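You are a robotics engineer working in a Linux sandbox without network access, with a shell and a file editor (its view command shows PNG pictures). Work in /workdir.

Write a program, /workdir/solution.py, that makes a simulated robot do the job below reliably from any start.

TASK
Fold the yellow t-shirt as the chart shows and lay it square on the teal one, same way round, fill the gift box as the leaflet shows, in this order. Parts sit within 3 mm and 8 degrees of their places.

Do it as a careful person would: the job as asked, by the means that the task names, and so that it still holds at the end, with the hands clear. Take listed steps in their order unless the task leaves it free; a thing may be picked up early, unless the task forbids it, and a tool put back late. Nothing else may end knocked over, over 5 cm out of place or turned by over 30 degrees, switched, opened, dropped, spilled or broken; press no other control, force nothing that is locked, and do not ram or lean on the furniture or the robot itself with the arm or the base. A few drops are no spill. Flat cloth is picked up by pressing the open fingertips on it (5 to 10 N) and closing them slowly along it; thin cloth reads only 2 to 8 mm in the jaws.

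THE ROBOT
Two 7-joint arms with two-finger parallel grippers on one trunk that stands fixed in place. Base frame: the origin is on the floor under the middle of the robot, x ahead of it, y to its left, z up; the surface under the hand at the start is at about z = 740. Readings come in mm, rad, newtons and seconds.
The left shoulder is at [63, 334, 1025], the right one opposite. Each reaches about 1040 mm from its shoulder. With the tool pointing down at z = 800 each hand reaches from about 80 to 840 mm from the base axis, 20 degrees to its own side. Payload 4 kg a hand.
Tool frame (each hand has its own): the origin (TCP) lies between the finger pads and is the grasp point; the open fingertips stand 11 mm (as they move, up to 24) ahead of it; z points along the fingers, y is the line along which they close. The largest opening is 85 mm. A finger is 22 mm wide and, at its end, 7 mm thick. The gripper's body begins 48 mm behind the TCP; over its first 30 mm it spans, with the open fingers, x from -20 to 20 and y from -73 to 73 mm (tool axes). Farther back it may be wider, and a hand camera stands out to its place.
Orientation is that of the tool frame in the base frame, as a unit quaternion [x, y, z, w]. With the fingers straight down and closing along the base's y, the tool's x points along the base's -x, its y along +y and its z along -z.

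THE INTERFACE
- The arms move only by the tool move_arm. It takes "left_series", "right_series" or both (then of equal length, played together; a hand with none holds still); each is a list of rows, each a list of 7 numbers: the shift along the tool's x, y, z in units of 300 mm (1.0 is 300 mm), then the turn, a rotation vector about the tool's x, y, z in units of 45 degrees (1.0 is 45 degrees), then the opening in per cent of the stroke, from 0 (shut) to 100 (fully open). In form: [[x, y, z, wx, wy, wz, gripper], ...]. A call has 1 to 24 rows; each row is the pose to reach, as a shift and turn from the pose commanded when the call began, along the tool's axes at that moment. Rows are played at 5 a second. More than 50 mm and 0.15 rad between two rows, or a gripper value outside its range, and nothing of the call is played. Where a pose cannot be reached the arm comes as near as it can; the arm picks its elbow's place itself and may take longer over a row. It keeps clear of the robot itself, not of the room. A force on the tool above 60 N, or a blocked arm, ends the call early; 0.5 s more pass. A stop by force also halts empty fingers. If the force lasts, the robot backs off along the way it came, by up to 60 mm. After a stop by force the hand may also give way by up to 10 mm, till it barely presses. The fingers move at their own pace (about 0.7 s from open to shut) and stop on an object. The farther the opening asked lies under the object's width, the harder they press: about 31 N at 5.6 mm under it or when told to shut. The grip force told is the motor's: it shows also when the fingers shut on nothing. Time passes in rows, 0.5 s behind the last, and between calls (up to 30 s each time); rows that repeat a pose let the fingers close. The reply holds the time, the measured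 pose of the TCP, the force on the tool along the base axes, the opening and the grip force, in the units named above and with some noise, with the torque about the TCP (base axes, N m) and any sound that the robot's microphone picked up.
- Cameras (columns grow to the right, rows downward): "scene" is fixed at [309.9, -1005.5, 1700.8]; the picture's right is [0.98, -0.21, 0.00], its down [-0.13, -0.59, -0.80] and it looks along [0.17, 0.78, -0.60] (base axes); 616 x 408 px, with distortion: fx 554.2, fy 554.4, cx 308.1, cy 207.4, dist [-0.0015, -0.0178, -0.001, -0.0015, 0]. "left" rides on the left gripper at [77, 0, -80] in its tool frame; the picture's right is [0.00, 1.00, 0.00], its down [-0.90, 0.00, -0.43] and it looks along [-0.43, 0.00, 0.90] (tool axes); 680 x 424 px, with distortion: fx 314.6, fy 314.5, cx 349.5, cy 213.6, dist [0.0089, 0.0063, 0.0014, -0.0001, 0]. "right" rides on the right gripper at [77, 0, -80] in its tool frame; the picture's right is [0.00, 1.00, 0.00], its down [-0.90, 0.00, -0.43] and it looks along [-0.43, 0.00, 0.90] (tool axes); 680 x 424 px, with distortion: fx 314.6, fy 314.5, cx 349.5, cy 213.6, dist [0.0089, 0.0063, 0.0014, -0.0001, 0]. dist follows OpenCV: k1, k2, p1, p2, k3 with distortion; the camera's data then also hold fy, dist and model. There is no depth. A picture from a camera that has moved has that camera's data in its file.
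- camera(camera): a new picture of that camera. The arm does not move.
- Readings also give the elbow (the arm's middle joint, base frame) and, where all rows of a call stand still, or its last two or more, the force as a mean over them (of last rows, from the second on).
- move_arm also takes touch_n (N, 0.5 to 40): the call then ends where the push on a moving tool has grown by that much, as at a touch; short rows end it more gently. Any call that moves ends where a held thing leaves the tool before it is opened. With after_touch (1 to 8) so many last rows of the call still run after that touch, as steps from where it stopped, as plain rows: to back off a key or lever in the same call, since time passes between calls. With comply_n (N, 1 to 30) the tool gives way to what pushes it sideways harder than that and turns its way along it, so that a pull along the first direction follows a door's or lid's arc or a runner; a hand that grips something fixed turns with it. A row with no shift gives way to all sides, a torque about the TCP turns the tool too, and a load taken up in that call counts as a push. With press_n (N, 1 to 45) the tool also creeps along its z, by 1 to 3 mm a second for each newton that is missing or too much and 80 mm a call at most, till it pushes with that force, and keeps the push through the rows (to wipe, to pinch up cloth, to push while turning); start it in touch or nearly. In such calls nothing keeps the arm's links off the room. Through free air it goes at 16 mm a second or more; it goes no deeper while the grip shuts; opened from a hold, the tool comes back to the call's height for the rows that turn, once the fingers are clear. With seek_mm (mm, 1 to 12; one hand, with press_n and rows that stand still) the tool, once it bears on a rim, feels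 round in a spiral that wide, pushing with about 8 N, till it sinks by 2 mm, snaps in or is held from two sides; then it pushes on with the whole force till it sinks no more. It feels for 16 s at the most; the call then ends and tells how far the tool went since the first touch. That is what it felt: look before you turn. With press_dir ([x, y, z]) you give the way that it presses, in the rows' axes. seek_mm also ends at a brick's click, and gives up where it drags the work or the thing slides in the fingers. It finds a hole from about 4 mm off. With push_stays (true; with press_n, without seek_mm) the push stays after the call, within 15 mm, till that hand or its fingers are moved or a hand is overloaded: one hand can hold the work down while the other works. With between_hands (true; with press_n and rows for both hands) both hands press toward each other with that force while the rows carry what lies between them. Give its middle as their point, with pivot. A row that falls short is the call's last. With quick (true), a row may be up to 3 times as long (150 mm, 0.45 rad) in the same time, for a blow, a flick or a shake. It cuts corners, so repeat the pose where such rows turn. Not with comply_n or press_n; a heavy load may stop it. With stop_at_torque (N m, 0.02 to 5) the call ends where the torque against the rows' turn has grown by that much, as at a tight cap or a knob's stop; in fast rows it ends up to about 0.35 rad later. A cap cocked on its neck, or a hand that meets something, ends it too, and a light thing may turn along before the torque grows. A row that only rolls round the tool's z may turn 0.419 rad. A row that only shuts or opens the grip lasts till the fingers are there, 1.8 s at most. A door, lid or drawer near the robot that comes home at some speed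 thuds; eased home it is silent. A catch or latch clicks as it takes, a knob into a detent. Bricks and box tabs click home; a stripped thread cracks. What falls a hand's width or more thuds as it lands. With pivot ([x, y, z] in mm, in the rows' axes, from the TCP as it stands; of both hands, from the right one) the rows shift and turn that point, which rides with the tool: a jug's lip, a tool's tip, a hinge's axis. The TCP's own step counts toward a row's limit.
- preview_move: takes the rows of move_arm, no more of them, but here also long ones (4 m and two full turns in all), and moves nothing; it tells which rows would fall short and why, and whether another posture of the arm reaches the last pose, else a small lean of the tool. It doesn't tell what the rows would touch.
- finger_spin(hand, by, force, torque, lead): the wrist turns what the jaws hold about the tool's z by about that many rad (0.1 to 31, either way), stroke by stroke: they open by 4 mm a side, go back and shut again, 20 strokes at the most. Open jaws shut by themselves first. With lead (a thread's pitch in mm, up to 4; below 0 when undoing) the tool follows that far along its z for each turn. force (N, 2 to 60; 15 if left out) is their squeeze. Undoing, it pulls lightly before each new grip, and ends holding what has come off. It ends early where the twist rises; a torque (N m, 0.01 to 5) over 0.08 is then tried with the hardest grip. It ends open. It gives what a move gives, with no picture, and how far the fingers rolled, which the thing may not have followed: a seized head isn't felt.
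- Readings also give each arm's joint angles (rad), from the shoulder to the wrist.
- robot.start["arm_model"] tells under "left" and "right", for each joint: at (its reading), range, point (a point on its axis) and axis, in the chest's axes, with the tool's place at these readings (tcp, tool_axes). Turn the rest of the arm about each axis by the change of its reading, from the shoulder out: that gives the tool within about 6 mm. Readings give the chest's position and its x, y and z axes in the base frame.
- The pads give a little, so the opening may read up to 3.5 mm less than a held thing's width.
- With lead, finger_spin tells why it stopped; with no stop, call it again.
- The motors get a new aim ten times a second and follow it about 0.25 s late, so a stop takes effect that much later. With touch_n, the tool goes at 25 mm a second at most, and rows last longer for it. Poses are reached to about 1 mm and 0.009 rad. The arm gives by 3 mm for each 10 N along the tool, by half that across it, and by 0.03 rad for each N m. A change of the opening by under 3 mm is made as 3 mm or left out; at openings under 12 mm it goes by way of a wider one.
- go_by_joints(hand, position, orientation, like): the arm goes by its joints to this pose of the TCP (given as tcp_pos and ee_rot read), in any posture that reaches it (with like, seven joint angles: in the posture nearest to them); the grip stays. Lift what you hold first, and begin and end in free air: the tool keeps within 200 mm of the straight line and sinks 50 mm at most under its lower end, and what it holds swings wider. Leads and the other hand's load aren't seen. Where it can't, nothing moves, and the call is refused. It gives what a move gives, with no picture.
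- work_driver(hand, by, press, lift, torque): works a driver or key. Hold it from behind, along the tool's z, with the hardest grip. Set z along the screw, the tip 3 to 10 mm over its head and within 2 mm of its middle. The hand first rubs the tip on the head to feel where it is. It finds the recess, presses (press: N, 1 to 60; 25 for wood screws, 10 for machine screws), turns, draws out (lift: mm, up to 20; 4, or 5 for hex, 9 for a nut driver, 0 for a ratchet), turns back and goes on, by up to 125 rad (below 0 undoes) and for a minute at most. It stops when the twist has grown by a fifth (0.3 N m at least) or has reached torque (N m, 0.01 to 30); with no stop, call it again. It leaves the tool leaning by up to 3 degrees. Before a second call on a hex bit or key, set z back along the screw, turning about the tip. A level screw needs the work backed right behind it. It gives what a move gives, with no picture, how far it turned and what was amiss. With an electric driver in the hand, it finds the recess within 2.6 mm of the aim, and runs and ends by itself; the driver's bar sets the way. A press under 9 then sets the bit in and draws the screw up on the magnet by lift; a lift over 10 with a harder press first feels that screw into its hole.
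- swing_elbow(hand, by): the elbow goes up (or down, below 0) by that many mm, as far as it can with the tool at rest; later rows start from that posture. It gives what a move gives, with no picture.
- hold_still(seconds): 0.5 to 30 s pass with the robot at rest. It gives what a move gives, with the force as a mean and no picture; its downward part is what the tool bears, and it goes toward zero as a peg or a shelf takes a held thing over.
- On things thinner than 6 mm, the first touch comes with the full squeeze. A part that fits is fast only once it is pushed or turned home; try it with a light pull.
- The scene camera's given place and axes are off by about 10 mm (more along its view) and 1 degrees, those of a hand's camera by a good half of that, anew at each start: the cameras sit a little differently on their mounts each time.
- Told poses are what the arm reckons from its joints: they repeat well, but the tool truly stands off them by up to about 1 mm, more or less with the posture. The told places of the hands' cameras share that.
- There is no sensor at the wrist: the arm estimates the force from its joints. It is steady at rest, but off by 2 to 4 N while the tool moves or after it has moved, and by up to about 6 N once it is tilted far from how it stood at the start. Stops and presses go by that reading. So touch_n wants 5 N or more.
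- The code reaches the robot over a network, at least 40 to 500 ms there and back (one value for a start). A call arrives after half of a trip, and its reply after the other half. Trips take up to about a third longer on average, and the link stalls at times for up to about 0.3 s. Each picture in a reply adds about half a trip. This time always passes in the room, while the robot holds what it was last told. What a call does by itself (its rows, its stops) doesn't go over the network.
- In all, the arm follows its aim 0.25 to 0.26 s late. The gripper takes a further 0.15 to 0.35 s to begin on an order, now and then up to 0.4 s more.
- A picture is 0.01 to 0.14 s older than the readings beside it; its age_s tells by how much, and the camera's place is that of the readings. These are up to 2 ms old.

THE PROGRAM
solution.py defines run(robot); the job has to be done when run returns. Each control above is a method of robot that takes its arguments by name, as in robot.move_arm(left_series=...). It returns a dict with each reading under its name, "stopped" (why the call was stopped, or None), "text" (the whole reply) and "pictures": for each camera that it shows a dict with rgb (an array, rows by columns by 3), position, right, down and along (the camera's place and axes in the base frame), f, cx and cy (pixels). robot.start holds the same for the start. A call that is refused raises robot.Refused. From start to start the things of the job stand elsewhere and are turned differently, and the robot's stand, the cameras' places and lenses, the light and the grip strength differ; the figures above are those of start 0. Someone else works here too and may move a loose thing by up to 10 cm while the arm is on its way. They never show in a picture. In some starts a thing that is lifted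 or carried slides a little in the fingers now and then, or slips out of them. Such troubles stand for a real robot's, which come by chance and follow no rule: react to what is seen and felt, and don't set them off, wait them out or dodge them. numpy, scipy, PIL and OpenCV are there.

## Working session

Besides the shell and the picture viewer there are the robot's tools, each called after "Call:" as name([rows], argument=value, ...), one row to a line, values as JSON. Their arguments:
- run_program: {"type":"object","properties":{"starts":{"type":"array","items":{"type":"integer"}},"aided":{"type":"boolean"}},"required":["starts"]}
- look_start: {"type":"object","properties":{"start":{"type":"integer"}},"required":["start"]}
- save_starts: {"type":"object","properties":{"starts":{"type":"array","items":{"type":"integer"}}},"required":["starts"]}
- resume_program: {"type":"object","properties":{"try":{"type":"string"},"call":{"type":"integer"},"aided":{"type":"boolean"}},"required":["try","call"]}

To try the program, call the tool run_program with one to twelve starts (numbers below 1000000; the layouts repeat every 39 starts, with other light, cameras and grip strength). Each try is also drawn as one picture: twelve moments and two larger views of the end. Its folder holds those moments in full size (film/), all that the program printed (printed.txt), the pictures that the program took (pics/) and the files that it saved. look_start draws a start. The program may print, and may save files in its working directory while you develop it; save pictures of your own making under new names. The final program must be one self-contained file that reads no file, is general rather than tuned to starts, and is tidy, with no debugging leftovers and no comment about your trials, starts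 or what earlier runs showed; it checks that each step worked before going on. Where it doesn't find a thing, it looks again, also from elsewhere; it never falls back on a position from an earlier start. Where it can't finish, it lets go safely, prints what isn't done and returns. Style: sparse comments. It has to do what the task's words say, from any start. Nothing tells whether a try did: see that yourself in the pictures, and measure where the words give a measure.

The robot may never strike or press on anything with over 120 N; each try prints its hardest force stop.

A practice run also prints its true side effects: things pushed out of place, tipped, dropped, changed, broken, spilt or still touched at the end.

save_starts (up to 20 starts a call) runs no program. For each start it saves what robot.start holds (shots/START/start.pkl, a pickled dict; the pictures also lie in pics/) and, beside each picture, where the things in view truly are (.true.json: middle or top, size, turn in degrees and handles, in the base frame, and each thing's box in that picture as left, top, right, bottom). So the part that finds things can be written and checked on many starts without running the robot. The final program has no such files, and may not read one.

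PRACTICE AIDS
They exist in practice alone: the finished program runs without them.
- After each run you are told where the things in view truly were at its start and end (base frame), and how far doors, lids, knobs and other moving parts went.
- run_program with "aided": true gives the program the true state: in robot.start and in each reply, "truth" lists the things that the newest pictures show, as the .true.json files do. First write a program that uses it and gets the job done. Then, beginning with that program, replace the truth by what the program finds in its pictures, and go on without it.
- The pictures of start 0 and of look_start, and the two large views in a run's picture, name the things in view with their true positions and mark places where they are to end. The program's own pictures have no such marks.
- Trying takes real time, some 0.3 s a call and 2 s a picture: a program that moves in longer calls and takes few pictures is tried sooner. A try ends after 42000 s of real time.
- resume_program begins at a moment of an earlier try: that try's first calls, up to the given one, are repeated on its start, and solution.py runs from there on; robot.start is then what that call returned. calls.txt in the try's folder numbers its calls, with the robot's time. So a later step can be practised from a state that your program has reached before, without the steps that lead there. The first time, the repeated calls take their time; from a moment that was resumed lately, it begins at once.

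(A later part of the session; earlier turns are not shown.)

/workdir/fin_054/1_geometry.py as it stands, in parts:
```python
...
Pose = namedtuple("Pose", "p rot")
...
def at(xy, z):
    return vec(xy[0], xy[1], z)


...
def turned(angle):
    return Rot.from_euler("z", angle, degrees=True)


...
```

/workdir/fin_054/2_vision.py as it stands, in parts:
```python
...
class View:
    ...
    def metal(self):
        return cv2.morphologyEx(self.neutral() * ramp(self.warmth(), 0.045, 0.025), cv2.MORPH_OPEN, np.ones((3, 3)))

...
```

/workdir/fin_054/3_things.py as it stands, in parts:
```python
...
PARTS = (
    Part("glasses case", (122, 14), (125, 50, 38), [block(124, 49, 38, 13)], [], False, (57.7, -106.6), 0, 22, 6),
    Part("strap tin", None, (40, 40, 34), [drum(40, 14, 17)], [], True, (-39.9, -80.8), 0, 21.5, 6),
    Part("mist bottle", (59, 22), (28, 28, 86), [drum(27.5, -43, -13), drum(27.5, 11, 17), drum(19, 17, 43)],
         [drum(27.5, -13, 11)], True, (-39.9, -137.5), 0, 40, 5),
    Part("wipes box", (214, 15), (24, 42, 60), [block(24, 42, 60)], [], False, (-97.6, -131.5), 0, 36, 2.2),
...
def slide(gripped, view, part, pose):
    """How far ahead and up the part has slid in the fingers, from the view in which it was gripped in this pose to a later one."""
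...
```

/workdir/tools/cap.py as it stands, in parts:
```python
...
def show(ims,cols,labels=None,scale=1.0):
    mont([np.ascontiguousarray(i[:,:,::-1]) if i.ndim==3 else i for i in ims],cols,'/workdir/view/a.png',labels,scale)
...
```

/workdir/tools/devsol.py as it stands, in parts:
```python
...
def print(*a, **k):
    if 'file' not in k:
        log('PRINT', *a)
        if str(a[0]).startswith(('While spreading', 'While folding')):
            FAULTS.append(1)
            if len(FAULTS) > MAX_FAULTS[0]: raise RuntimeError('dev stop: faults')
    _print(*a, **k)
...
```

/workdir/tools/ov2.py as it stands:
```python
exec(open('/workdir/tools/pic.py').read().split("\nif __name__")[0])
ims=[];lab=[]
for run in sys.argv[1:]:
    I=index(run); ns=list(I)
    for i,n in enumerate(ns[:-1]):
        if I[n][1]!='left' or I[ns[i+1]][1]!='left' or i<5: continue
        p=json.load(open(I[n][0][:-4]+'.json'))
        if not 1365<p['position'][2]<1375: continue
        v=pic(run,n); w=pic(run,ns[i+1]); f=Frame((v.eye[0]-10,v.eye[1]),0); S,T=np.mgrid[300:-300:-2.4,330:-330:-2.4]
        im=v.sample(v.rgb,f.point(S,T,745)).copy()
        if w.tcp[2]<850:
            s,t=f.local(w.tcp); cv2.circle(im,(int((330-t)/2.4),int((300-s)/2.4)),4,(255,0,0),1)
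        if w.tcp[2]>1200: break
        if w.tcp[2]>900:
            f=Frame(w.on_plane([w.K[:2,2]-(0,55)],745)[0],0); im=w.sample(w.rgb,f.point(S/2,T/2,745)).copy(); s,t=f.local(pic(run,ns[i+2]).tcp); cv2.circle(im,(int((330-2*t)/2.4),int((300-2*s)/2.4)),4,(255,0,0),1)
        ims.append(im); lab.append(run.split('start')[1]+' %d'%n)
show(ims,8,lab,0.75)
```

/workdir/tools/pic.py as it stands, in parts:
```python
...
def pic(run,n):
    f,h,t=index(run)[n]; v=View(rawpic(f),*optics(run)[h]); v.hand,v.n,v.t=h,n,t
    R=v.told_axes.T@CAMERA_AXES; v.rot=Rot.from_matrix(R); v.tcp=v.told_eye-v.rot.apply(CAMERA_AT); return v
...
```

Call:
run_program(starts=[1039,1040,1041,1044,1045,1046,1047,1050,1051,1052])

```text
start 1039: the program ran to its end; ended at 607 s after 302 calls; force stops 0; side effects: none; picture: runs/054_start1039/film.png
truly, at the start (base frame, mm): yellow t-shirt middle [724.0, 265.0, 761.0], its own corners (two of the hem, then the upper outer ends) [[690.0, 274.0, 750.0], [717.0, 272.0, 741.0], [727.0, 209.0, 741.0], [674.0, 349.0, 741.0]], the middle of its top edge [776.0, 296.0, 743.0], 23% lying open; small glasses case middle [413.0, -37.0, 759.0], turned -40.0 degrees; strap tin middle [513.0, -250.0, 757.0], turned -79.0 degrees; lens mist bottle middle [548.0, -415.0, 783.0], turned -48.0 degrees; sun stick middle [541.0, -192.0, 771.0], turned 50.0 degrees; wipes box middle [515.0, -137.0, 770.0], turned 117.0 degrees; gift box middle [720.0, -230.0, 754.0], turned -90.0 degrees; blue cloth middle [666.0, -492.0, 762.0], its own corners [[679.0, -545.0, 740.0], [778.0, -497.0, 740.0], [721.0, -546.0, 771.0], [630.0, -425.0, 740.0]], 20% lying open
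truly, at the end (base frame, mm): yellow t-shirt middle [709.0, -174.0, 778.0], its own corners (two of the hem, then the upper outer ends) [[799.0, -146.0, 775.0], [794.0, -238.0, 768.0], [735.0, -185.0, 770.0], [720.0, -156.0, 781.0]], the middle of its top edge [831.0, -167.0, 765.0], 29% lying open; small glasses case middle [777.0, -338.0, 765.0], turned -90.0 degrees; strap tin middle [681.0, -311.0, 763.0], turned -104.0 degrees; lens mist bottle middle [680.0, -369.0, 789.0], turned -53.0 degrees; sun stick middle [622.0, -306.0, 777.0], turned 124.0 degrees; wipes box middle [623.0, -363.0, 776.0], turned 90.0 degrees; blue cloth middle [666.0, -492.0, 762.0], its own corners [[679.0, -545.0, 740.0], [778.0, -497.0, 740.0], [721.0, -546.0, 771.0], [630.0, -425.0, 740.0]], 20% lying open
Done.

start 1040: the program ran to its end; ended at 2711 s after 1208 calls; force stops 0; side effects: none; picture: runs/054_start1040/film.png
truly, at the start (base frame, mm): yellow t-shirt middle [593.0, 250.0, 761.0], its own corners (two of the hem, then the upper outer ends) [[558.0, 247.0, 750.0], [584.0, 253.0, 741.0], [615.0, 198.0, 741.0], [518.0, 312.0, 741.0]], the middle of its top edge [631.0, 297.0, 743.0], 23% lying open; small glasses case middle [474.0, 4.0, 759.0], turned 9.0 degrees; strap tin middle [441.0, -217.0, 757.0], turned 93.0 degrees; lens mist bottle middle [359.0, -90.0, 783.0], turned 38.0 degrees; sun stick middle [458.0, -292.0, 771.0], turned -107.0 degrees; wipes box middle [365.0, 37.0, 770.0], turned 138.0 degrees; blue cloth middle [616.0, -442.0, 762.0], its own corners [[629.0, -495.0, 740.0], [728.0, -447.0, 740.0], [671.0, -496.0, 771.0], [580.0, -375.0, 740.0]], 20% lying open; gift box middle [670.0, -180.0, 754.0], turned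 -90.0 degrees; folded teal t-shirt middle [667.0, -125.0, 754.0], turned -90.0 degrees
truly, at the end (base frame, mm): yellow t-shirt middle [658.0, -128.0, 776.0], its own corners (two of the hem, then the upper outer ends) [[744.0, -69.0, 769.0], [746.0, -176.0, 774.0], [671.0, -181.0, 774.0], [705.0, -102.0, 770.0]], the middle of its top edge [781.0, -137.0, 766.0], 31% lying open; small glasses case middle [728.0, -288.0, 765.0], turned -90.0 degrees; strap tin middle [630.0, -262.0, 763.0], turned 122.0 degrees; lens mist bottle middle [630.0, -318.0, 789.0], turned 0.0 degrees; sun stick middle [571.0, -256.0, 777.0], turned -22.0 degrees; wipes box middle [572.0, -313.0, 776.0], turned 90.0 degrees; blue cloth middle [616.0, -442.0, 762.0], its own corners [[629.0, -495.0, 740.0], [728.0, -447.0, 740.0], [671.0, -496.0, 771.0], [580.0, -375.0, 740.0]], 20% lying open
While spreading the shirt: stopped in row 4 (right hand): the held thing left the tool; the commanded pose is now the measured one
While folding the shirt: the shirt could not be spread out
While spreading the shirt: the lower end of the hanging shirt could not be caught
While spreading the shirt: the lower end of the hanging shirt could not be caught
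Done.

start 1041: the program ran to its end; ended at 611 s after 366 calls; force stops 0; side effects: none; picture: runs/054_start1041/film.png
truly, at the start (base frame, mm): yellow t-shirt middle [682.0, 394.0, 761.0], its own corners (two of the hem, then the upper outer ends) [[647.0, 405.0, 750.0], [675.0, 401.0, 741.0], [683.0, 338.0, 741.0], [635.0, 480.0, 741.0]], the middle of its top edge [734.0, 423.0, 743.0], 23% lying open; small glasses case middle [411.0, 13.0, 759.0], turned 57.0 degrees; strap tin middle [508.0, -324.0, 757.0], turned -7.0 degrees; lens mist bottle middle [404.0, -184.0, 783.0], turned 178.0 degrees; sun stick middle [356.0, -178.0, 771.0], turned 34.0 degrees; wipes box middle [546.0, 113.0, 770.0], turned 179.0 degrees; folded teal t-shirt middle [717.0, -75.0, 754.0], turned -90.0 degrees; gift box middle [720.0, -130.0, 754.0], turned -90.0 degrees; blue cloth middle [666.0, -392.0, 762.0], its own corners [[679.0, -445.0, 740.0], [778.0, -397.0, 740.0], [721.0, -446.0, 771.0], [630.0, -325.0, 740.0]], 20% lying open
truly, at the end (base frame, mm): yellow t-shirt middle [711.0, -77.0, 777.0], its own corners (two of the hem, then the upper outer ends) [[796.0, -40.0, 776.0], [780.0, -126.0, 768.0], [727.0, -78.0, 780.0], [751.0, -56.0, 777.0]], the middle of its top edge [835.0, -88.0, 764.0], 30% lying open; small glasses case middle [779.0, -237.0, 765.0], turned 90.0 degrees; strap tin middle [681.0, -212.0, 763.0], turned -9.0 degrees; lens mist bottle middle [681.0, -268.0, 789.0], turned 171.0 degrees; sun stick middle [623.0, -207.0, 777.0], turned 97.0 degrees; wipes box middle [623.0, -262.0, 776.0], turned 90.0 degrees; blue cloth middle [666.0, -392.0, 762.0], its own corners [[679.0, -445.0, 740.0], [778.0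, -397.0, 740.0], [721.0, -446.0, 771.0], [630.0, -325.0, 740.0]], 20% lying open
While filling the box: the strap tin did not go into its pocket
Done.

start 1044: the program ran to its end; ended at 730 s after 442 calls; force stops 0; side effects: none; picture: runs/054_start1044/film.png
truly, at the start (base frame, mm): yellow t-shirt middle [692.0, 322.0, 761.0], its own corners (two of the hem, then the upper outer ends) [[657.0, 329.0, 751.0], [684.0, 328.0, 741.0], [699.0, 267.0, 741.0], [636.0, 402.0, 741.0]], the middle of its top edge [741.0, 358.0, 743.0], 23% lying open; small glasses case middle [381.0, 95.0, 759.0], turned 137.0 degrees; strap tin middle [486.0, -132.0, 757.0], turned -66.0 degrees; lens mist bottle middle [477.0, -48.0, 783.0], turned -97.0 degrees; sun stick middle [387.0, -292.0, 771.0], turned -95.0 degrees; wipes box middle [484.0, 32.0, 770.0], turned 97.0 degrees; gift box middle [670.0, -80.0, 754.0], turned -90.0 degrees; blue cloth middle [616.0, -342.0, 762.0], its own corners [[629.0, -395.0, 740.0], [728.0, -347.0, 740.0], [671.0, -396.0, 771.0], [580.0, -275.0, 740.0]], 20% lying open; folded teal t-shirt middle [667.0, -25.0, 754.0], turned -90.0 degrees
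truly, at the end (base frame, mm): yellow t-shirt middle [648.0, -19.0, 777.0], its own corners (two of the hem, then the upper outer ends) [[737.0, 21.0, 772.0], [746.0, -54.0, 771.0], [672.0, -45.0, 773.0], [678.0, -42.0, 783.0]], the middle of its top edge [762.0, -6.0, 767.0], 27% lying open; small glasses case middle [729.0, -187.0, 765.0], turned 90.0 degrees; strap tin middle [632.0, -161.0, 763.0], turned -91.0 degrees; lens mist bottle middle [630.0, -219.0, 789.0], turned -116.0 degrees; sun stick middle [573.0, -157.0, 777.0], turned -12.0 degrees; wipes box middle [573.0, -212.0, 776.0], turned 90.0 degrees; blue cloth middle [616.0, -342.0, 762.0], its own corners [[629.0, -395.0, 740.0], [728.0, -347.0, 740.0], [671.0, -396.0, 771.0], [580.0, -275.0, 740.0]], 20% lying open
Done.

start 1045: the program ran to its end; ended at 577 s after 359 calls; force stops 0; side effects: none; picture: runs/054_start1045/film.png
truly, at the start (base frame, mm): yellow t-shirt middle [640.0, 325.0, 761.0], its own corners (two of the hem, then the upper outer ends) [[605.0, 331.0, 750.0], [632.0, 331.0, 741.0], [649.0, 270.0, 741.0], [582.0, 404.0, 741.0]], the middle of its top edge [688.0, 362.0, 743.0], 23% lying open; small glasses case middle [374.0, 0.0, 759.0], turned -169.0 degrees; strap tin middle [469.0, -21.0, 757.0], turned 175.0 degrees; lens mist bottle middle [493.0, -280.0, 783.0], turned 17.0 degrees; sun stick middle [531.0, -152.0, 771.0], turned -82.0 degrees; wipes box middle [511.0, 50.0, 770.0], turned 100.0 degrees; gift box middle [720.0, -130.0, 754.0], turned -90.0 degrees; folded teal t-shirt middle [717.0, -75.0, 754.0], turned -90.0 degrees; blue cloth middle [666.0, -392.0, 762.0], its own corners [[679.0, -445.0, 740.0], [778.0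, -397.0, 740.0], [721.0, -446.0, 771.0], [630.0, -325.0, 740.0]], 20% lying open
truly, at the end (base frame, mm): yellow t-shirt middle [704.0, -76.0, 778.0], its own corners (two of the hem, then the upper outer ends) [[780.0, -54.0, 772.0], [801.0, -120.0, 772.0], [719.0, -166.0, 779.0], [719.0, -63.0, 775.0]], the middle of its top edge [825.0, -86.0, 766.0], 27% lying open; small glasses case middle [778.0, -236.0, 765.0], turned 90.0 degrees; strap tin middle [680.0, -210.0, 763.0], turned 136.0 degrees; lens mist bottle middle [679.0, -268.0, 789.0], turned 10.0 degrees; sun stick middle [621.0, -204.0, 777.0], turned -13.0 degrees; wipes box middle [621.0, -261.0, 776.0], turned 90.0 degrees; blue cloth middle [666.0, -392.0, 762.0], its own corners [[679.0, -445.0, 740.0], [778.0, -397.0, 740.0], [721.0, -446.0, 771.0], [630.0, -325.0, 740.0]], 20% lying open
Done.

start 1046: the program ran to its end; ended at 675 s after 361 calls; force stops 0; side effects: none; picture: runs/054_start1046/film.png
truly, at the start (base frame, mm): yellow t-shirt middle [692.0, 400.0, 761.0], its own corners (two of the hem, then the upper outer ends) [[656.0, 395.0, 750.0], [683.0, 403.0, 741.0], [716.0, 350.0, 741.0], [613.0, 458.0, 741.0]], the middle of its top edge [727.0, 449.0, 743.0], 23% lying open; small glasses case middle [375.0, 146.0, 759.0], turned 171.0 degrees; strap tin middle [377.0, -209.0, 757.0], turned 168.0 degrees; lens mist bottle middle [411.0, 23.0, 783.0], turned -63.0 degrees; sun stick middle [468.0, -314.0, 771.0], turned -119.0 degrees; wipes box middle [425.0, -115.0, 770.0], turned -163.0 degrees; blue cloth middle [616.0, -342.0, 762.0], its own corners [[629.0, -395.0, 740.0], [728.0, -347.0, 740.0], [671.0, -396.0, 771.0], [580.0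, -275.0, 740.0]], 20% lying open; gift box middle [670.0, -80.0, 754.0], turned -90.0 degrees; folded teal t-shirt middle [667.0, -25.0, 754.0], turned -90.0 degrees
truly, at the end (base frame, mm): yellow t-shirt middle [655.0, -31.0, 777.0], its own corners (two of the hem, then the upper outer ends) [[740.0, 45.0, 769.0], [738.0, -72.0, 771.0], [672.0, -81.0, 774.0], [691.0, -20.0, 778.0]], the middle of its top edge [777.0, -42.0, 766.0], 30% lying open; small glasses case middle [729.0, -188.0, 765.0], turned 90.0 degrees; strap tin middle [632.0, -162.0, 763.0], turned 155.0 degrees; lens mist bottle middle [631.0, -218.0, 789.0], turned -78.0 degrees; sun stick middle [574.0, -158.0, 777.0], turned -28.0 degrees; wipes box middle [574.0, -213.0, 776.0], turned 90.0 degrees; blue cloth middle [616.0, -342.0, 762.0], its own corners [[629.0, -395.0, 740.0], [728.0, -347.0, 740.0], [671.0, -396.0, 771.0], [580.0, -275.0, 740.0]], 20% lying open
Done.

start 1047: the program ran to its end; ended at 571 s after 322 calls; force stops 0; side effects: none; picture: runs/054_start1047/film.png
truly, at the start (base frame, mm): yellow t-shirt middle [593.0, 268.0, 761.0], its own corners (two of the hem, then the upper outer ends) [[558.0, 272.0, 750.0], [585.0, 273.0, 741.0], [605.0, 213.0, 741.0], [531.0, 343.0, 741.0]], the middle of its top edge [639.0, 307.0, 743.0], 22% lying open; small glasses case middle [396.0, -134.0, 759.0], turned 141.0 degrees; strap tin middle [361.0, -266.0, 757.0], turned -3.0 degrees; lens mist bottle middle [459.0, -251.0, 783.0], turned 17.0 degrees; sun stick middle [394.0, -317.0, 771.0], turned -89.0 degrees; wipes box middle [590.0, 130.0, 770.0], turned -164.0 degrees; blue cloth middle [616.0, -442.0, 762.0], its own corners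 [[629.0, -495.0, 740.0], [728.0, -447.0, 740.0], [671.0, -496.0, 771.0], [580.0, -375.0, 740.0]], 20% lying open; gift box middle [670.0, -180.0, 754.0], turned -90.0 degrees; folded teal t-shirt middle [667.0, -125.0, 754.0], turned -90.0 degrees
truly, at the end (base frame, mm): yellow t-shirt middle [651.0, -123.0, 777.0], its own corners (two of the hem, then the upper outer ends) [[727.0, -79.0, 767.0], [731.0, -184.0, 769.0], [695.0, -178.0, 780.0], [669.0, -88.0, 775.0]], the middle of its top edge [776.0, -119.0, 766.0], 29% lying open; small glasses case middle [729.0, -288.0, 765.0], turned 90.0 degrees; strap tin middle [630.0, -261.0, 763.0], turned 15.0 degrees; lens mist bottle middle [630.0, -319.0, 789.0], turned 6.0 degrees; sun stick middle [571.0, -256.0, 777.0], turned -1.0 degrees; wipes box middle [572.0, -312.0, 776.0], turned -90.0 degrees; blue cloth middle [616.0, -442.0, 762.0], its own corners [[629.0, -495.0, 740.0], [728.0, -447.0, 740.0], [671.0, -496.0, 771.0], [580.0, -375.0, 740.0]], 20% lying open
While filling the box: stopped in row 10 (right hand): the held thing left the tool; the commanded pose is now the measured one
Done.

start 1050: the program ran to its end; ended at 676 s after 397 calls; force stops 0; side effects: none; picture: runs/054_start1050/film.png
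truly, at the start (base frame, mm): yellow t-shirt middle [661.0, 242.0, 761.0], its own corners (two of the hem, then the upper outer ends) [[628.0, 228.0, 750.0], [652.0, 242.0, 741.0], [698.0, 199.0, 741.0], [570.0, 277.0, 741.0]], the middle of its top edge [683.0, 298.0, 743.0], 23% lying open; small glasses case middle [481.0, -15.0, 759.0], turned 172.0 degrees; strap tin middle [554.0, 79.0, 757.0], turned -88.0 degrees; lens mist bottle middle [380.0, -145.0, 783.0], turned -38.0 degrees; sun stick middle [426.0, -240.0, 771.0], turned -49.0 degrees; wipes box middle [364.0, 48.0, 770.0], turned -83.0 degrees; folded teal t-shirt middle [667.0, -125.0, 754.0], turned -90.0 degrees; gift box middle [670.0, -180.0, 754.0], turned -90.0 degrees; blue cloth middle [616.0, -442.0, 762.0], its own corners [[629.0, -495.0, 740.0], [728.0, -447.0, 740.0], [671.0, -496.0, 771.0], [580.0, -375.0, 740.0]], 20% lying open; gift box leaflet middle [901.0, -170.0, 873.0], turned -90.0 degrees
truly, at the end (base frame, mm): yellow t-shirt middle [655.0, -135.0, 776.0], its own corners (two of the hem, then the upper outer ends) [[749.0, -88.0, 770.0], [740.0, -190.0, 770.0], [673.0, -177.0, 773.0], [688.0, -126.0, 770.0]], the middle of its top edge [773.0, -140.0, 766.0], 30% lying open; small glasses case middle [730.0, -288.0, 765.0], turned 90.0 degrees; strap tin middle [631.0, -263.0, 763.0], turned -128.0 degrees; lens mist bottle middle [632.0, -320.0, 789.0], turned -67.0 degrees; sun stick middle [573.0, -258.0, 777.0], turned 27.0 degrees; wipes box middle [575.0, -314.0, 776.0], turned -90.0 degrees; blue cloth middle [616.0, -442.0, 762.0], its own corners [[629.0, -495.0, 740.0], [728.0, -447.0, 740.0], [671.0, -496.0, 771.0], [580.0, -375.0, 740.0]], 20%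 lying open
While filling the box: the strap tin is not where it was seen
While filling the box: the strap tin did not go into its pocket
Done.

start 1051: the program ran to its end; ended at 547 s after 346 calls; force stops 0; side effects: none; picture: runs/054_start1051/film.png
truly, at the start (base frame, mm): yellow t-shirt middle [708.0, 205.0, 761.0], its own corners (two of the hem, then the upper outer ends) [[673.0, 196.0, 750.0], [698.0, 207.0, 741.0], [738.0, 158.0, 741.0], [623.0, 254.0, 741.0]], the middle of its top edge [737.0, 258.0, 743.0], 23% lying open; small glasses case middle [442.0, -67.0, 759.0], turned -36.0 degrees; strap tin middle [316.0, -111.0, 757.0], turned -20.0 degrees; lens mist bottle middle [573.0, -468.0, 783.0], turned -99.0 degrees; sun stick middle [700.0, 28.0, 771.0], turned -47.0 degrees; wipes box middle [480.0, 76.0, 770.0], turned 73.0 degrees; gift box middle [720.0, -180.0, 754.0], turned -90.0 degrees; blue cloth middle [666.0, -442.0, 762.0], its own corners [[679.0, -495.0, 740.0], [778.0, -447.0, 740.0], [721.0, -496.0, 771.0], [630.0, -375.0, 740.0]], 20% lying open; folded teal t-shirt middle [717.0, -125.0, 754.0], turned -90.0 degrees
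truly, at the end (base frame, mm): yellow t-shirt middle [708.0, -128.0, 778.0], its own corners (two of the hem, then the upper outer ends) [[785.0, -74.0, 773.0], [777.0, -177.0, 769.0], [748.0, -113.0, 780.0], [710.0, -103.0, 775.0]], the middle of its top edge [833.0, -131.0, 766.0], 32% lying open; small glasses case middle [778.0, -287.0, 765.0], turned -90.0 degrees; strap tin middle [681.0, -261.0, 763.0], turned -63.0 degrees; lens mist bottle middle [680.0, -318.0, 789.0], turned -84.0 degrees; sun stick middle [622.0, -256.0, 777.0], turned 97.0 degrees; wipes box middle [622.0, -313.0, 776.0], turned 90.0 degrees; blue cloth middle [666.0, -442.0, 762.0], its own corners [[679.0, -495.0, 740.0], [778.0, -447.0, 740.0], [721.0, -496.0, 771.0], [630.0, -375.0, 740.0]], 20% lying open
Done.

start 1052: the program ran to its end; ended at 772 s after 407 calls; force stops 0; side effects: none; picture: runs/054_start1052/film.png
truly, at the start (base frame, mm): yellow t-shirt middle [621.0, 302.0, 761.0], its own corners (two of the hem, then the upper outer ends) [[586.0, 297.0, 750.0], [612.0, 305.0, 741.0], [646.0, 252.0, 741.0], [542.0, 359.0, 741.0]], the middle of its top edge [656.0, 351.0, 743.0], 23% lying open; small glasses case middle [542.0, 56.0, 759.0], turned -118.0 degrees; strap tin middle [416.0, 84.0, 757.0], turned -35.0 degrees; lens mist bottle middle [409.0, -333.0, 783.0], turned -76.0 degrees; sun stick middle [345.0, -271.0, 771.0], turned -35.0 degrees; wipes box middle [437.0, -245.0, 770.0], turned -16.0 degrees; folded teal t-shirt middle [667.0, -175.0, 754.0], turned -90.0 degrees; gift box middle [670.0, -230.0, 754.0], turned -90.0 degrees
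truly, at the end (base frame, mm): yellow t-shirt middle [653.0, -177.0, 777.0], its own corners (two of the hem, then the upper outer ends) [[754.0, -123.0, 777.0], [749.0, -248.0, 770.0], [696.0, -204.0, 777.0], [675.0, -118.0, 776.0]], the middle of its top edge [765.0, -176.0, 766.0], 28% lying open; small glasses case middle [728.0, -338.0, 765.0], turned -90.0 degrees; strap tin middle [630.0, -311.0, 763.0], turned -86.0 degrees; lens mist bottle middle [630.0, -368.0, 789.0], turned -60.0 degrees; sun stick middle [573.0, -306.0, 777.0], turned 44.0 degrees; wipes box middle [573.0, -362.0, 776.0], turned -90.0 degrees; blue cloth middle [616.0, -492.0, 762.0], its own corners [[629.0, -545.0, 740.0], [728.0, -497.0, 740.0], [671.0, -546.0, 771.0], [580.0, -425.0, 740.0]], 20% lying open
While filling the box: the strap tin is not where it was seen
While filling the box: the strap tin is not where it was seen
While filling the box: the strap tin is not where it was seen
Done.
```

```bash
cd /workdir; cp solution.py data/solution_054.py; cat tools/final2.py; rm -f view/a.png; python3 tools/final2.py 054
```

```text
exec(open('/workdir/tools/pic.py').read().split("\nif __name__")[0])
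ims=[];lab=[]
for run in sorted(sum([glob.glob('/workdir/runs/%s*'%a) for a in sys.argv[1:]],[])):
    run=os.path.basename(run); I=index(run); P={n:json.load(open(f[:-4]+'.json'))['position'] for n,(f,h,t) in I.items()}
    ns=[n for n in I if I[n][1]=='right' and 1120<P[n][2]<1136 and abs(json.load(open(I[n][0][:-4]+'.json'))['along'][2])>0.9]
    if not ns: print(run,'none'); continue
    bs=[b for n in [m for m in I if P[m][2]>1372 and m<ns[-1]][2:][-4:] for b in [find_box(pic(run,n))] if b]
    box=Frame(np.median([b.origin for b in bs],0),np.median([b.yaw for b in bs])); c=box.point(-3,55,0)
    o=Outline(pic(run,ns[-1]),c,box.yaw,780); top=o.view
    print(run,len(ns),'L',[round(o.side(1,s,6)) for s in (-85,-40,0,40,70)],'R',[round(o.side(-1,s,6)) for s in (-85,-40,0,40,70)],'near',[round(o.end(-1,t,8)) for t in (60,0,-60)],'far',[round(o.end(1,t,8)) for t in (70,0,-70)],'box',o.edge.min(0),o.edge.max(0),'size',np.ptp(o.edge,axis=0),'over',overhang(o))
    S,T=np.mgrid[150:-150:-0.85,135:-135:-0.85]
    im=top.sample(top.rgb,o.point(S,T,780)).copy(); cv2.rectangle(im,(int(41/.85),int(36/.85)),(int(229/.85),int(264/.85)),(0,0,255),1)
    ims.append(im); lab.append(run.split('start')[1]+(' tucked' if len(ns)>1 else ''))
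show(ims,5,lab,1.0)
054_start1039 1 L [84, 92, 97, 98, 99] R [-90, -87, -87, -89, -87] near [-107, -113, -111] far [103, 107, 107] box [-113.  -91.] [115.  99.] size [228. 190.] over 4.5
054_start1040 1 L [85, 88, 98, 102, 93] R [-94, -96, -98, -102, -103] near [-119, -121, -114] far [102, 104, 99] box [-121. -103.] [112. 103.] size [233. 206.] over 17.0
054_start1041 1 L [93, 90, 92, 95, 92] R [-87, -90, -96, -101, -100] near [-108, -114, -113] far [114, 111, 107] box [-117. -101.] [130.  95.] size [247. 196.] over 18.0
054_start1044 1 L [86, 94, 103, 111, 107] R [-84, -80, -80, -82, -73] near [-121, -123, -117] far [89, 91, 82] box [-124.  -85.] [107. 114.] size [231. 199.] over 19.5
054_start1045 1 L [84, 85, 86, 87, 85] R [-82, -82, -90, -91, -88] near [-114, -116, -109] far [105, 102, 99] box [-116.  -91.] [112.  88.] size [228. 179.] over 10.0
054_start1046 2 L [88, 92, 95, 100, 87] R [-97, -94, -98, -101, -98] near [-114, -119, -115] far [99, 102, 104] box [-120. -101.] [113. 100.] size [233. 201.] over 12.0
054_start1047 1 L [85, 87, 91, 95, 93] R [-88, -87, -90, -91, -86] near [-119, -123, -114] far [102, 101, 101] box [-124.  -91.] [114.  95.] size [238. 186.] over 9.5
054_start1050 1 L [87, 84, 87, 89, 88] R [-92, -101, -105, -112, -112] near [-116, -121, -120] far [96, 99, 102] box [-122. -112.] [110.  89.] size [232. 201.] over 17.5
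054_start1051 1 L [90, 90, 94, 98, 96] R [-94, -100, -101, -104, -106] near [-114, -119, -116] far [110, 107, 106] box [-120. -107.] [125.  98.] size [245. 205.] over 16.0
054_start1052 1 L [80, 84, 88, 89, 85] R [-85, -95, -102, -106, -105] near [-116, -120, -118] far [94, 90, 95] box [-120. -106.] [104.  90.] size [224. 196.] over 11.5
```

View /workdir/view/a.png

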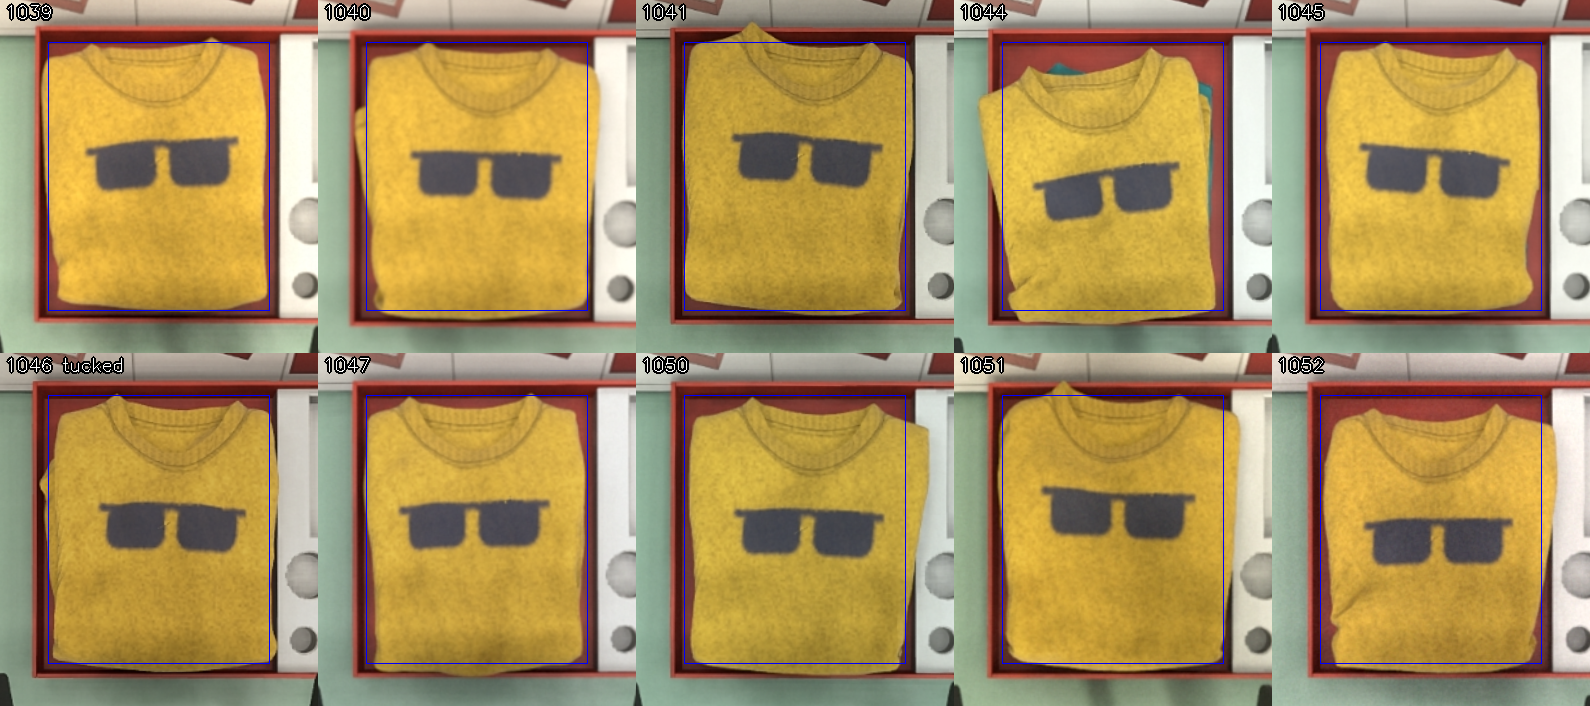

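```bash
cd /workdir && rm -f view/a.png; python3 tools/ov2.py 054_start1040 | head -40
```

```text
(no output)
```

View /workdir/view/a.png

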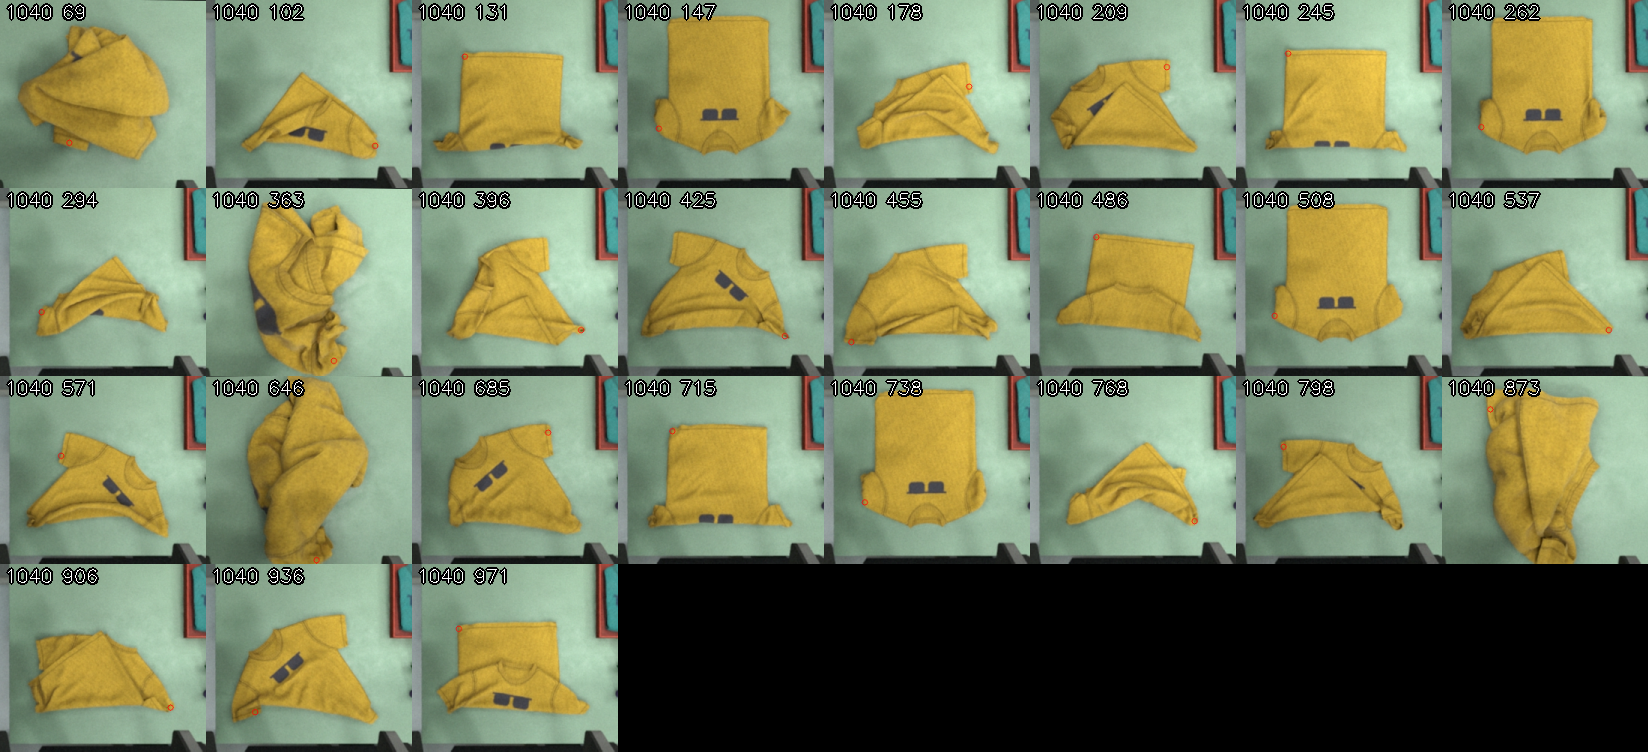

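```bash
cd /workdir && python3 tools/pic.py 054_start1052 4 0 225-330; echo; python3 tools/pic.py 054_start1050 4 0 215-320; echo;  python3 tools/pic.py 054_start1041 4 0 195-290
```

```text
226 r t444 [728, -338, 850] y0 l0 | 227 r t445 [728, -338, 850] y0 l0 | 230 r t450 [728, -337, 788] y0 l0 | 234 r t455 [728, -338, 879] y0 l0 | 237 l t460 [521, 57, 1277] y0 l24 | 238 r t461 [521, -345, 1275] y0 l23 | 241 r t470 [656, -205, 916] y81 l0 | 243 r t473 [657, -149, 916] y31 l0 | 245 r t475 [672, -202, 917] y7 l0 | 247 r t478 [667, -150, 917] y3 l0 | 250 l t486 [486, 39, 1279] y-1 l32 | 251 r t487 [487, -476, 1273] y0 l26 | 254 r t496 [645, -154, 918] y-8 l0 | 256 r t499 [672, -205, 917] y7 l0 | 258 r t501 [667, -150, 917] y2 l0 | 260 r t503 [674, -205, 917] y2 l0 | 262 l t508 [520, 131, 1277] y0 l23 | 263 r t509 [520, -197, 1276] y0 l23 | 266 r t518 [656, -143, 917] y76 l0 | 275 r t538 [664, -141, 917] y30 l0 | 277 r t540 [672, -199, 917] y6 l0 | 279 r t542 [665, -151, 917] y5 l0 | 281 r t544 [648, -151, 917] y9 l0 | 284 l t553 [437, 56, 1272] y0 l32 | 285 r t553 [437, -346, 1272] y0 l31 | 289 r t567 [330, -689, 879] y-52 l0 | 298 r t581 [330, -689, 880] y-52 l0 | 300 r t583 [311, -618, 880] y-48 l0 | 304 r t589 [312, -618, 784] y-48 l0 | 308 r t596 [579, -383, 915] y0 l0 | 311 r t600 [630, -311, 851] y0 l0 | 312 r t600 [630, -311, 851] y0 l0 | 315 r t606 [630, -311, 790] y0 l0 | 319 r t611 [630, -311, 880] y0 l0 | 323 l t621 [521, 57, 1277] y0 l24 | 324 r t621 [520, -346, 1276] y0 l22 | 328 r t633 [410, -334, 880] y-15 l0

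218 r t408 [349, -355, 783] y-4 l0 | 222 r t413 [677, -360, 915] y0 l0 | 225 r t416 [727, -288, 851] y0 l0 | 226 r t417 [727, -288, 851] y0 l0 | 230 r t424 [728, -288, 789] y0 l0 | 234 r t428 [727, -288, 881] y0 l0 | 237 l t433 [519, 62, 1276] y0 l23 | 238 r t433 [522, -298, 1278] y0 l22 | 241 r t442 [665, -111, 918] y90 l0 | 243 r t445 [667, -98, 918] y35 l0 | 245 r t447 [676, -157, 918] y15 l0 | 247 r t449 [663, -106, 917] y-6 l0 | 249 l t453 [485, 45, 1277] y-1 l30 | 250 r t454 [489, -429, 1276] y0 l26 | 253 r t462 [385, -592, 882] y-38 l1 | 257 r t468 [385, -591, 786] y-38 l0 | 261 r t473 [580, -336, 916] y0 l0 | 264 r t476 [630, -263, 853] y0 l0 | 265 r t477 [630, -263, 853] y0 l0 | 270 r t485 [635, -262, 808] y0 l0 | 276 r t494 [633, -262, 807] y0 l0 | 282 r t503 [638, -262, 808] y0 l0 | 293 l t521 [520, 178, 1275] y0 l22 | 294 r t521 [520, -152, 1276] y0 l23 | 297 r t529 [457, -109, 881] y29 l0 | 301 r t534 [458, -108, 785] y29 l0 | 305 r t539 [582, -336, 914] y0 l0 | 308 r t542 [630, -264, 852] y0 l0 | 309 r t543 [630, -264, 852] y0 l0 | 312 r t548 [628, -262, 791] y0 l0 | 316 r t553 [628, -263, 880] y0 l0 | 319 l t558 [520, 63, 1275] y0 l23 | 320 r t558 [521, -301, 1276] y0 l23

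196 r t354 [405, -443, 880] y-18 l6 | 200 r t360 [405, -445, 784] y-18 l6 | 204 r t365 [728, -307, 915] y0 l6 | 207 r t369 [778, -237, 852] y0 l6 | 208 r t369 [778, -237, 852] y0 l6 | 212 r t375 [778, -237, 790] y0 l6 | 216 r t379 [775, -236, 880] y0 l6 | 219 l t386 [519, 84, 1277] y0 l23 | 220 r t386 [523, -245, 1277] y0 l22 | 223 r t394 [508, -320, 881] y-13 l0 | 227 r t401 [508, -323, 786] y0 l0 | 231 r t406 [631, -280, 916] y0 l0 | 234 r t409 [680, -210, 852] y0 l0 | 235 r t409 [680, -210, 852] y0 l0 | 240 r t417 [683, -210, 812] y0 l0 | 246 r t426 [682, -210, 811] y0 l0 | 252 r t435 [685, -210, 813] y0 l0 | 263 l t454 [486, 54, 1276] y0 l28 | 264 r t455 [487, -375, 1274] y0 l26 | 267 r t465 [450, -103, 880] y29 l0 | 271 r t471 [450, -106, 784] y30 l0 | 275 r t477 [630, -281, 915] y0 l0 | 278 r t480 [681, -212, 852] y0 l0 | 279 r t481 [681, -212, 852] y0 l0 | 282 r t486 [680, -212, 790] y0 l0 | 286 r t490 [681, -211, 880] y0 l0 | 289 l t496 [520, 83, 1277] y0 l23 | 290 r t497 [521, -246, 1275] y0 l23
```

```bash
cd /workdir && rm -f view/a.png; cat > tools/t32.py <<'E'
exec(open('/workdir/tools/pic.py').read().split("\nif __name")[0])
ims=[];lab=[]
for run,ns in (('054_start1052',(238,243,298)),('054_start1050',(238,257,265)),('054_start1041',(227,231,235))):
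    for n in ns:
        v=pic(run,n); ims.append(v.rgb); lab.append(run[-4:]+' %d'%n)
        ims.append(np.repeat((v.metal()*255).astype(np.uint8)[...,None],3,2)); lab.append('')
show(ims,4,lab,0.7)
for run,g,n in (('054_start1050',257,265),('054_start1041',227,235)):
    g,v=pic(run,g),pic(run,n)
    print(slide(g,v,PARTS[1],Pose(at(g.tcp,757),turned(0))))
E
python3 tools/t32.py
```

```text
[-5.6 -8.9]
[-1.5 -7.7]
```

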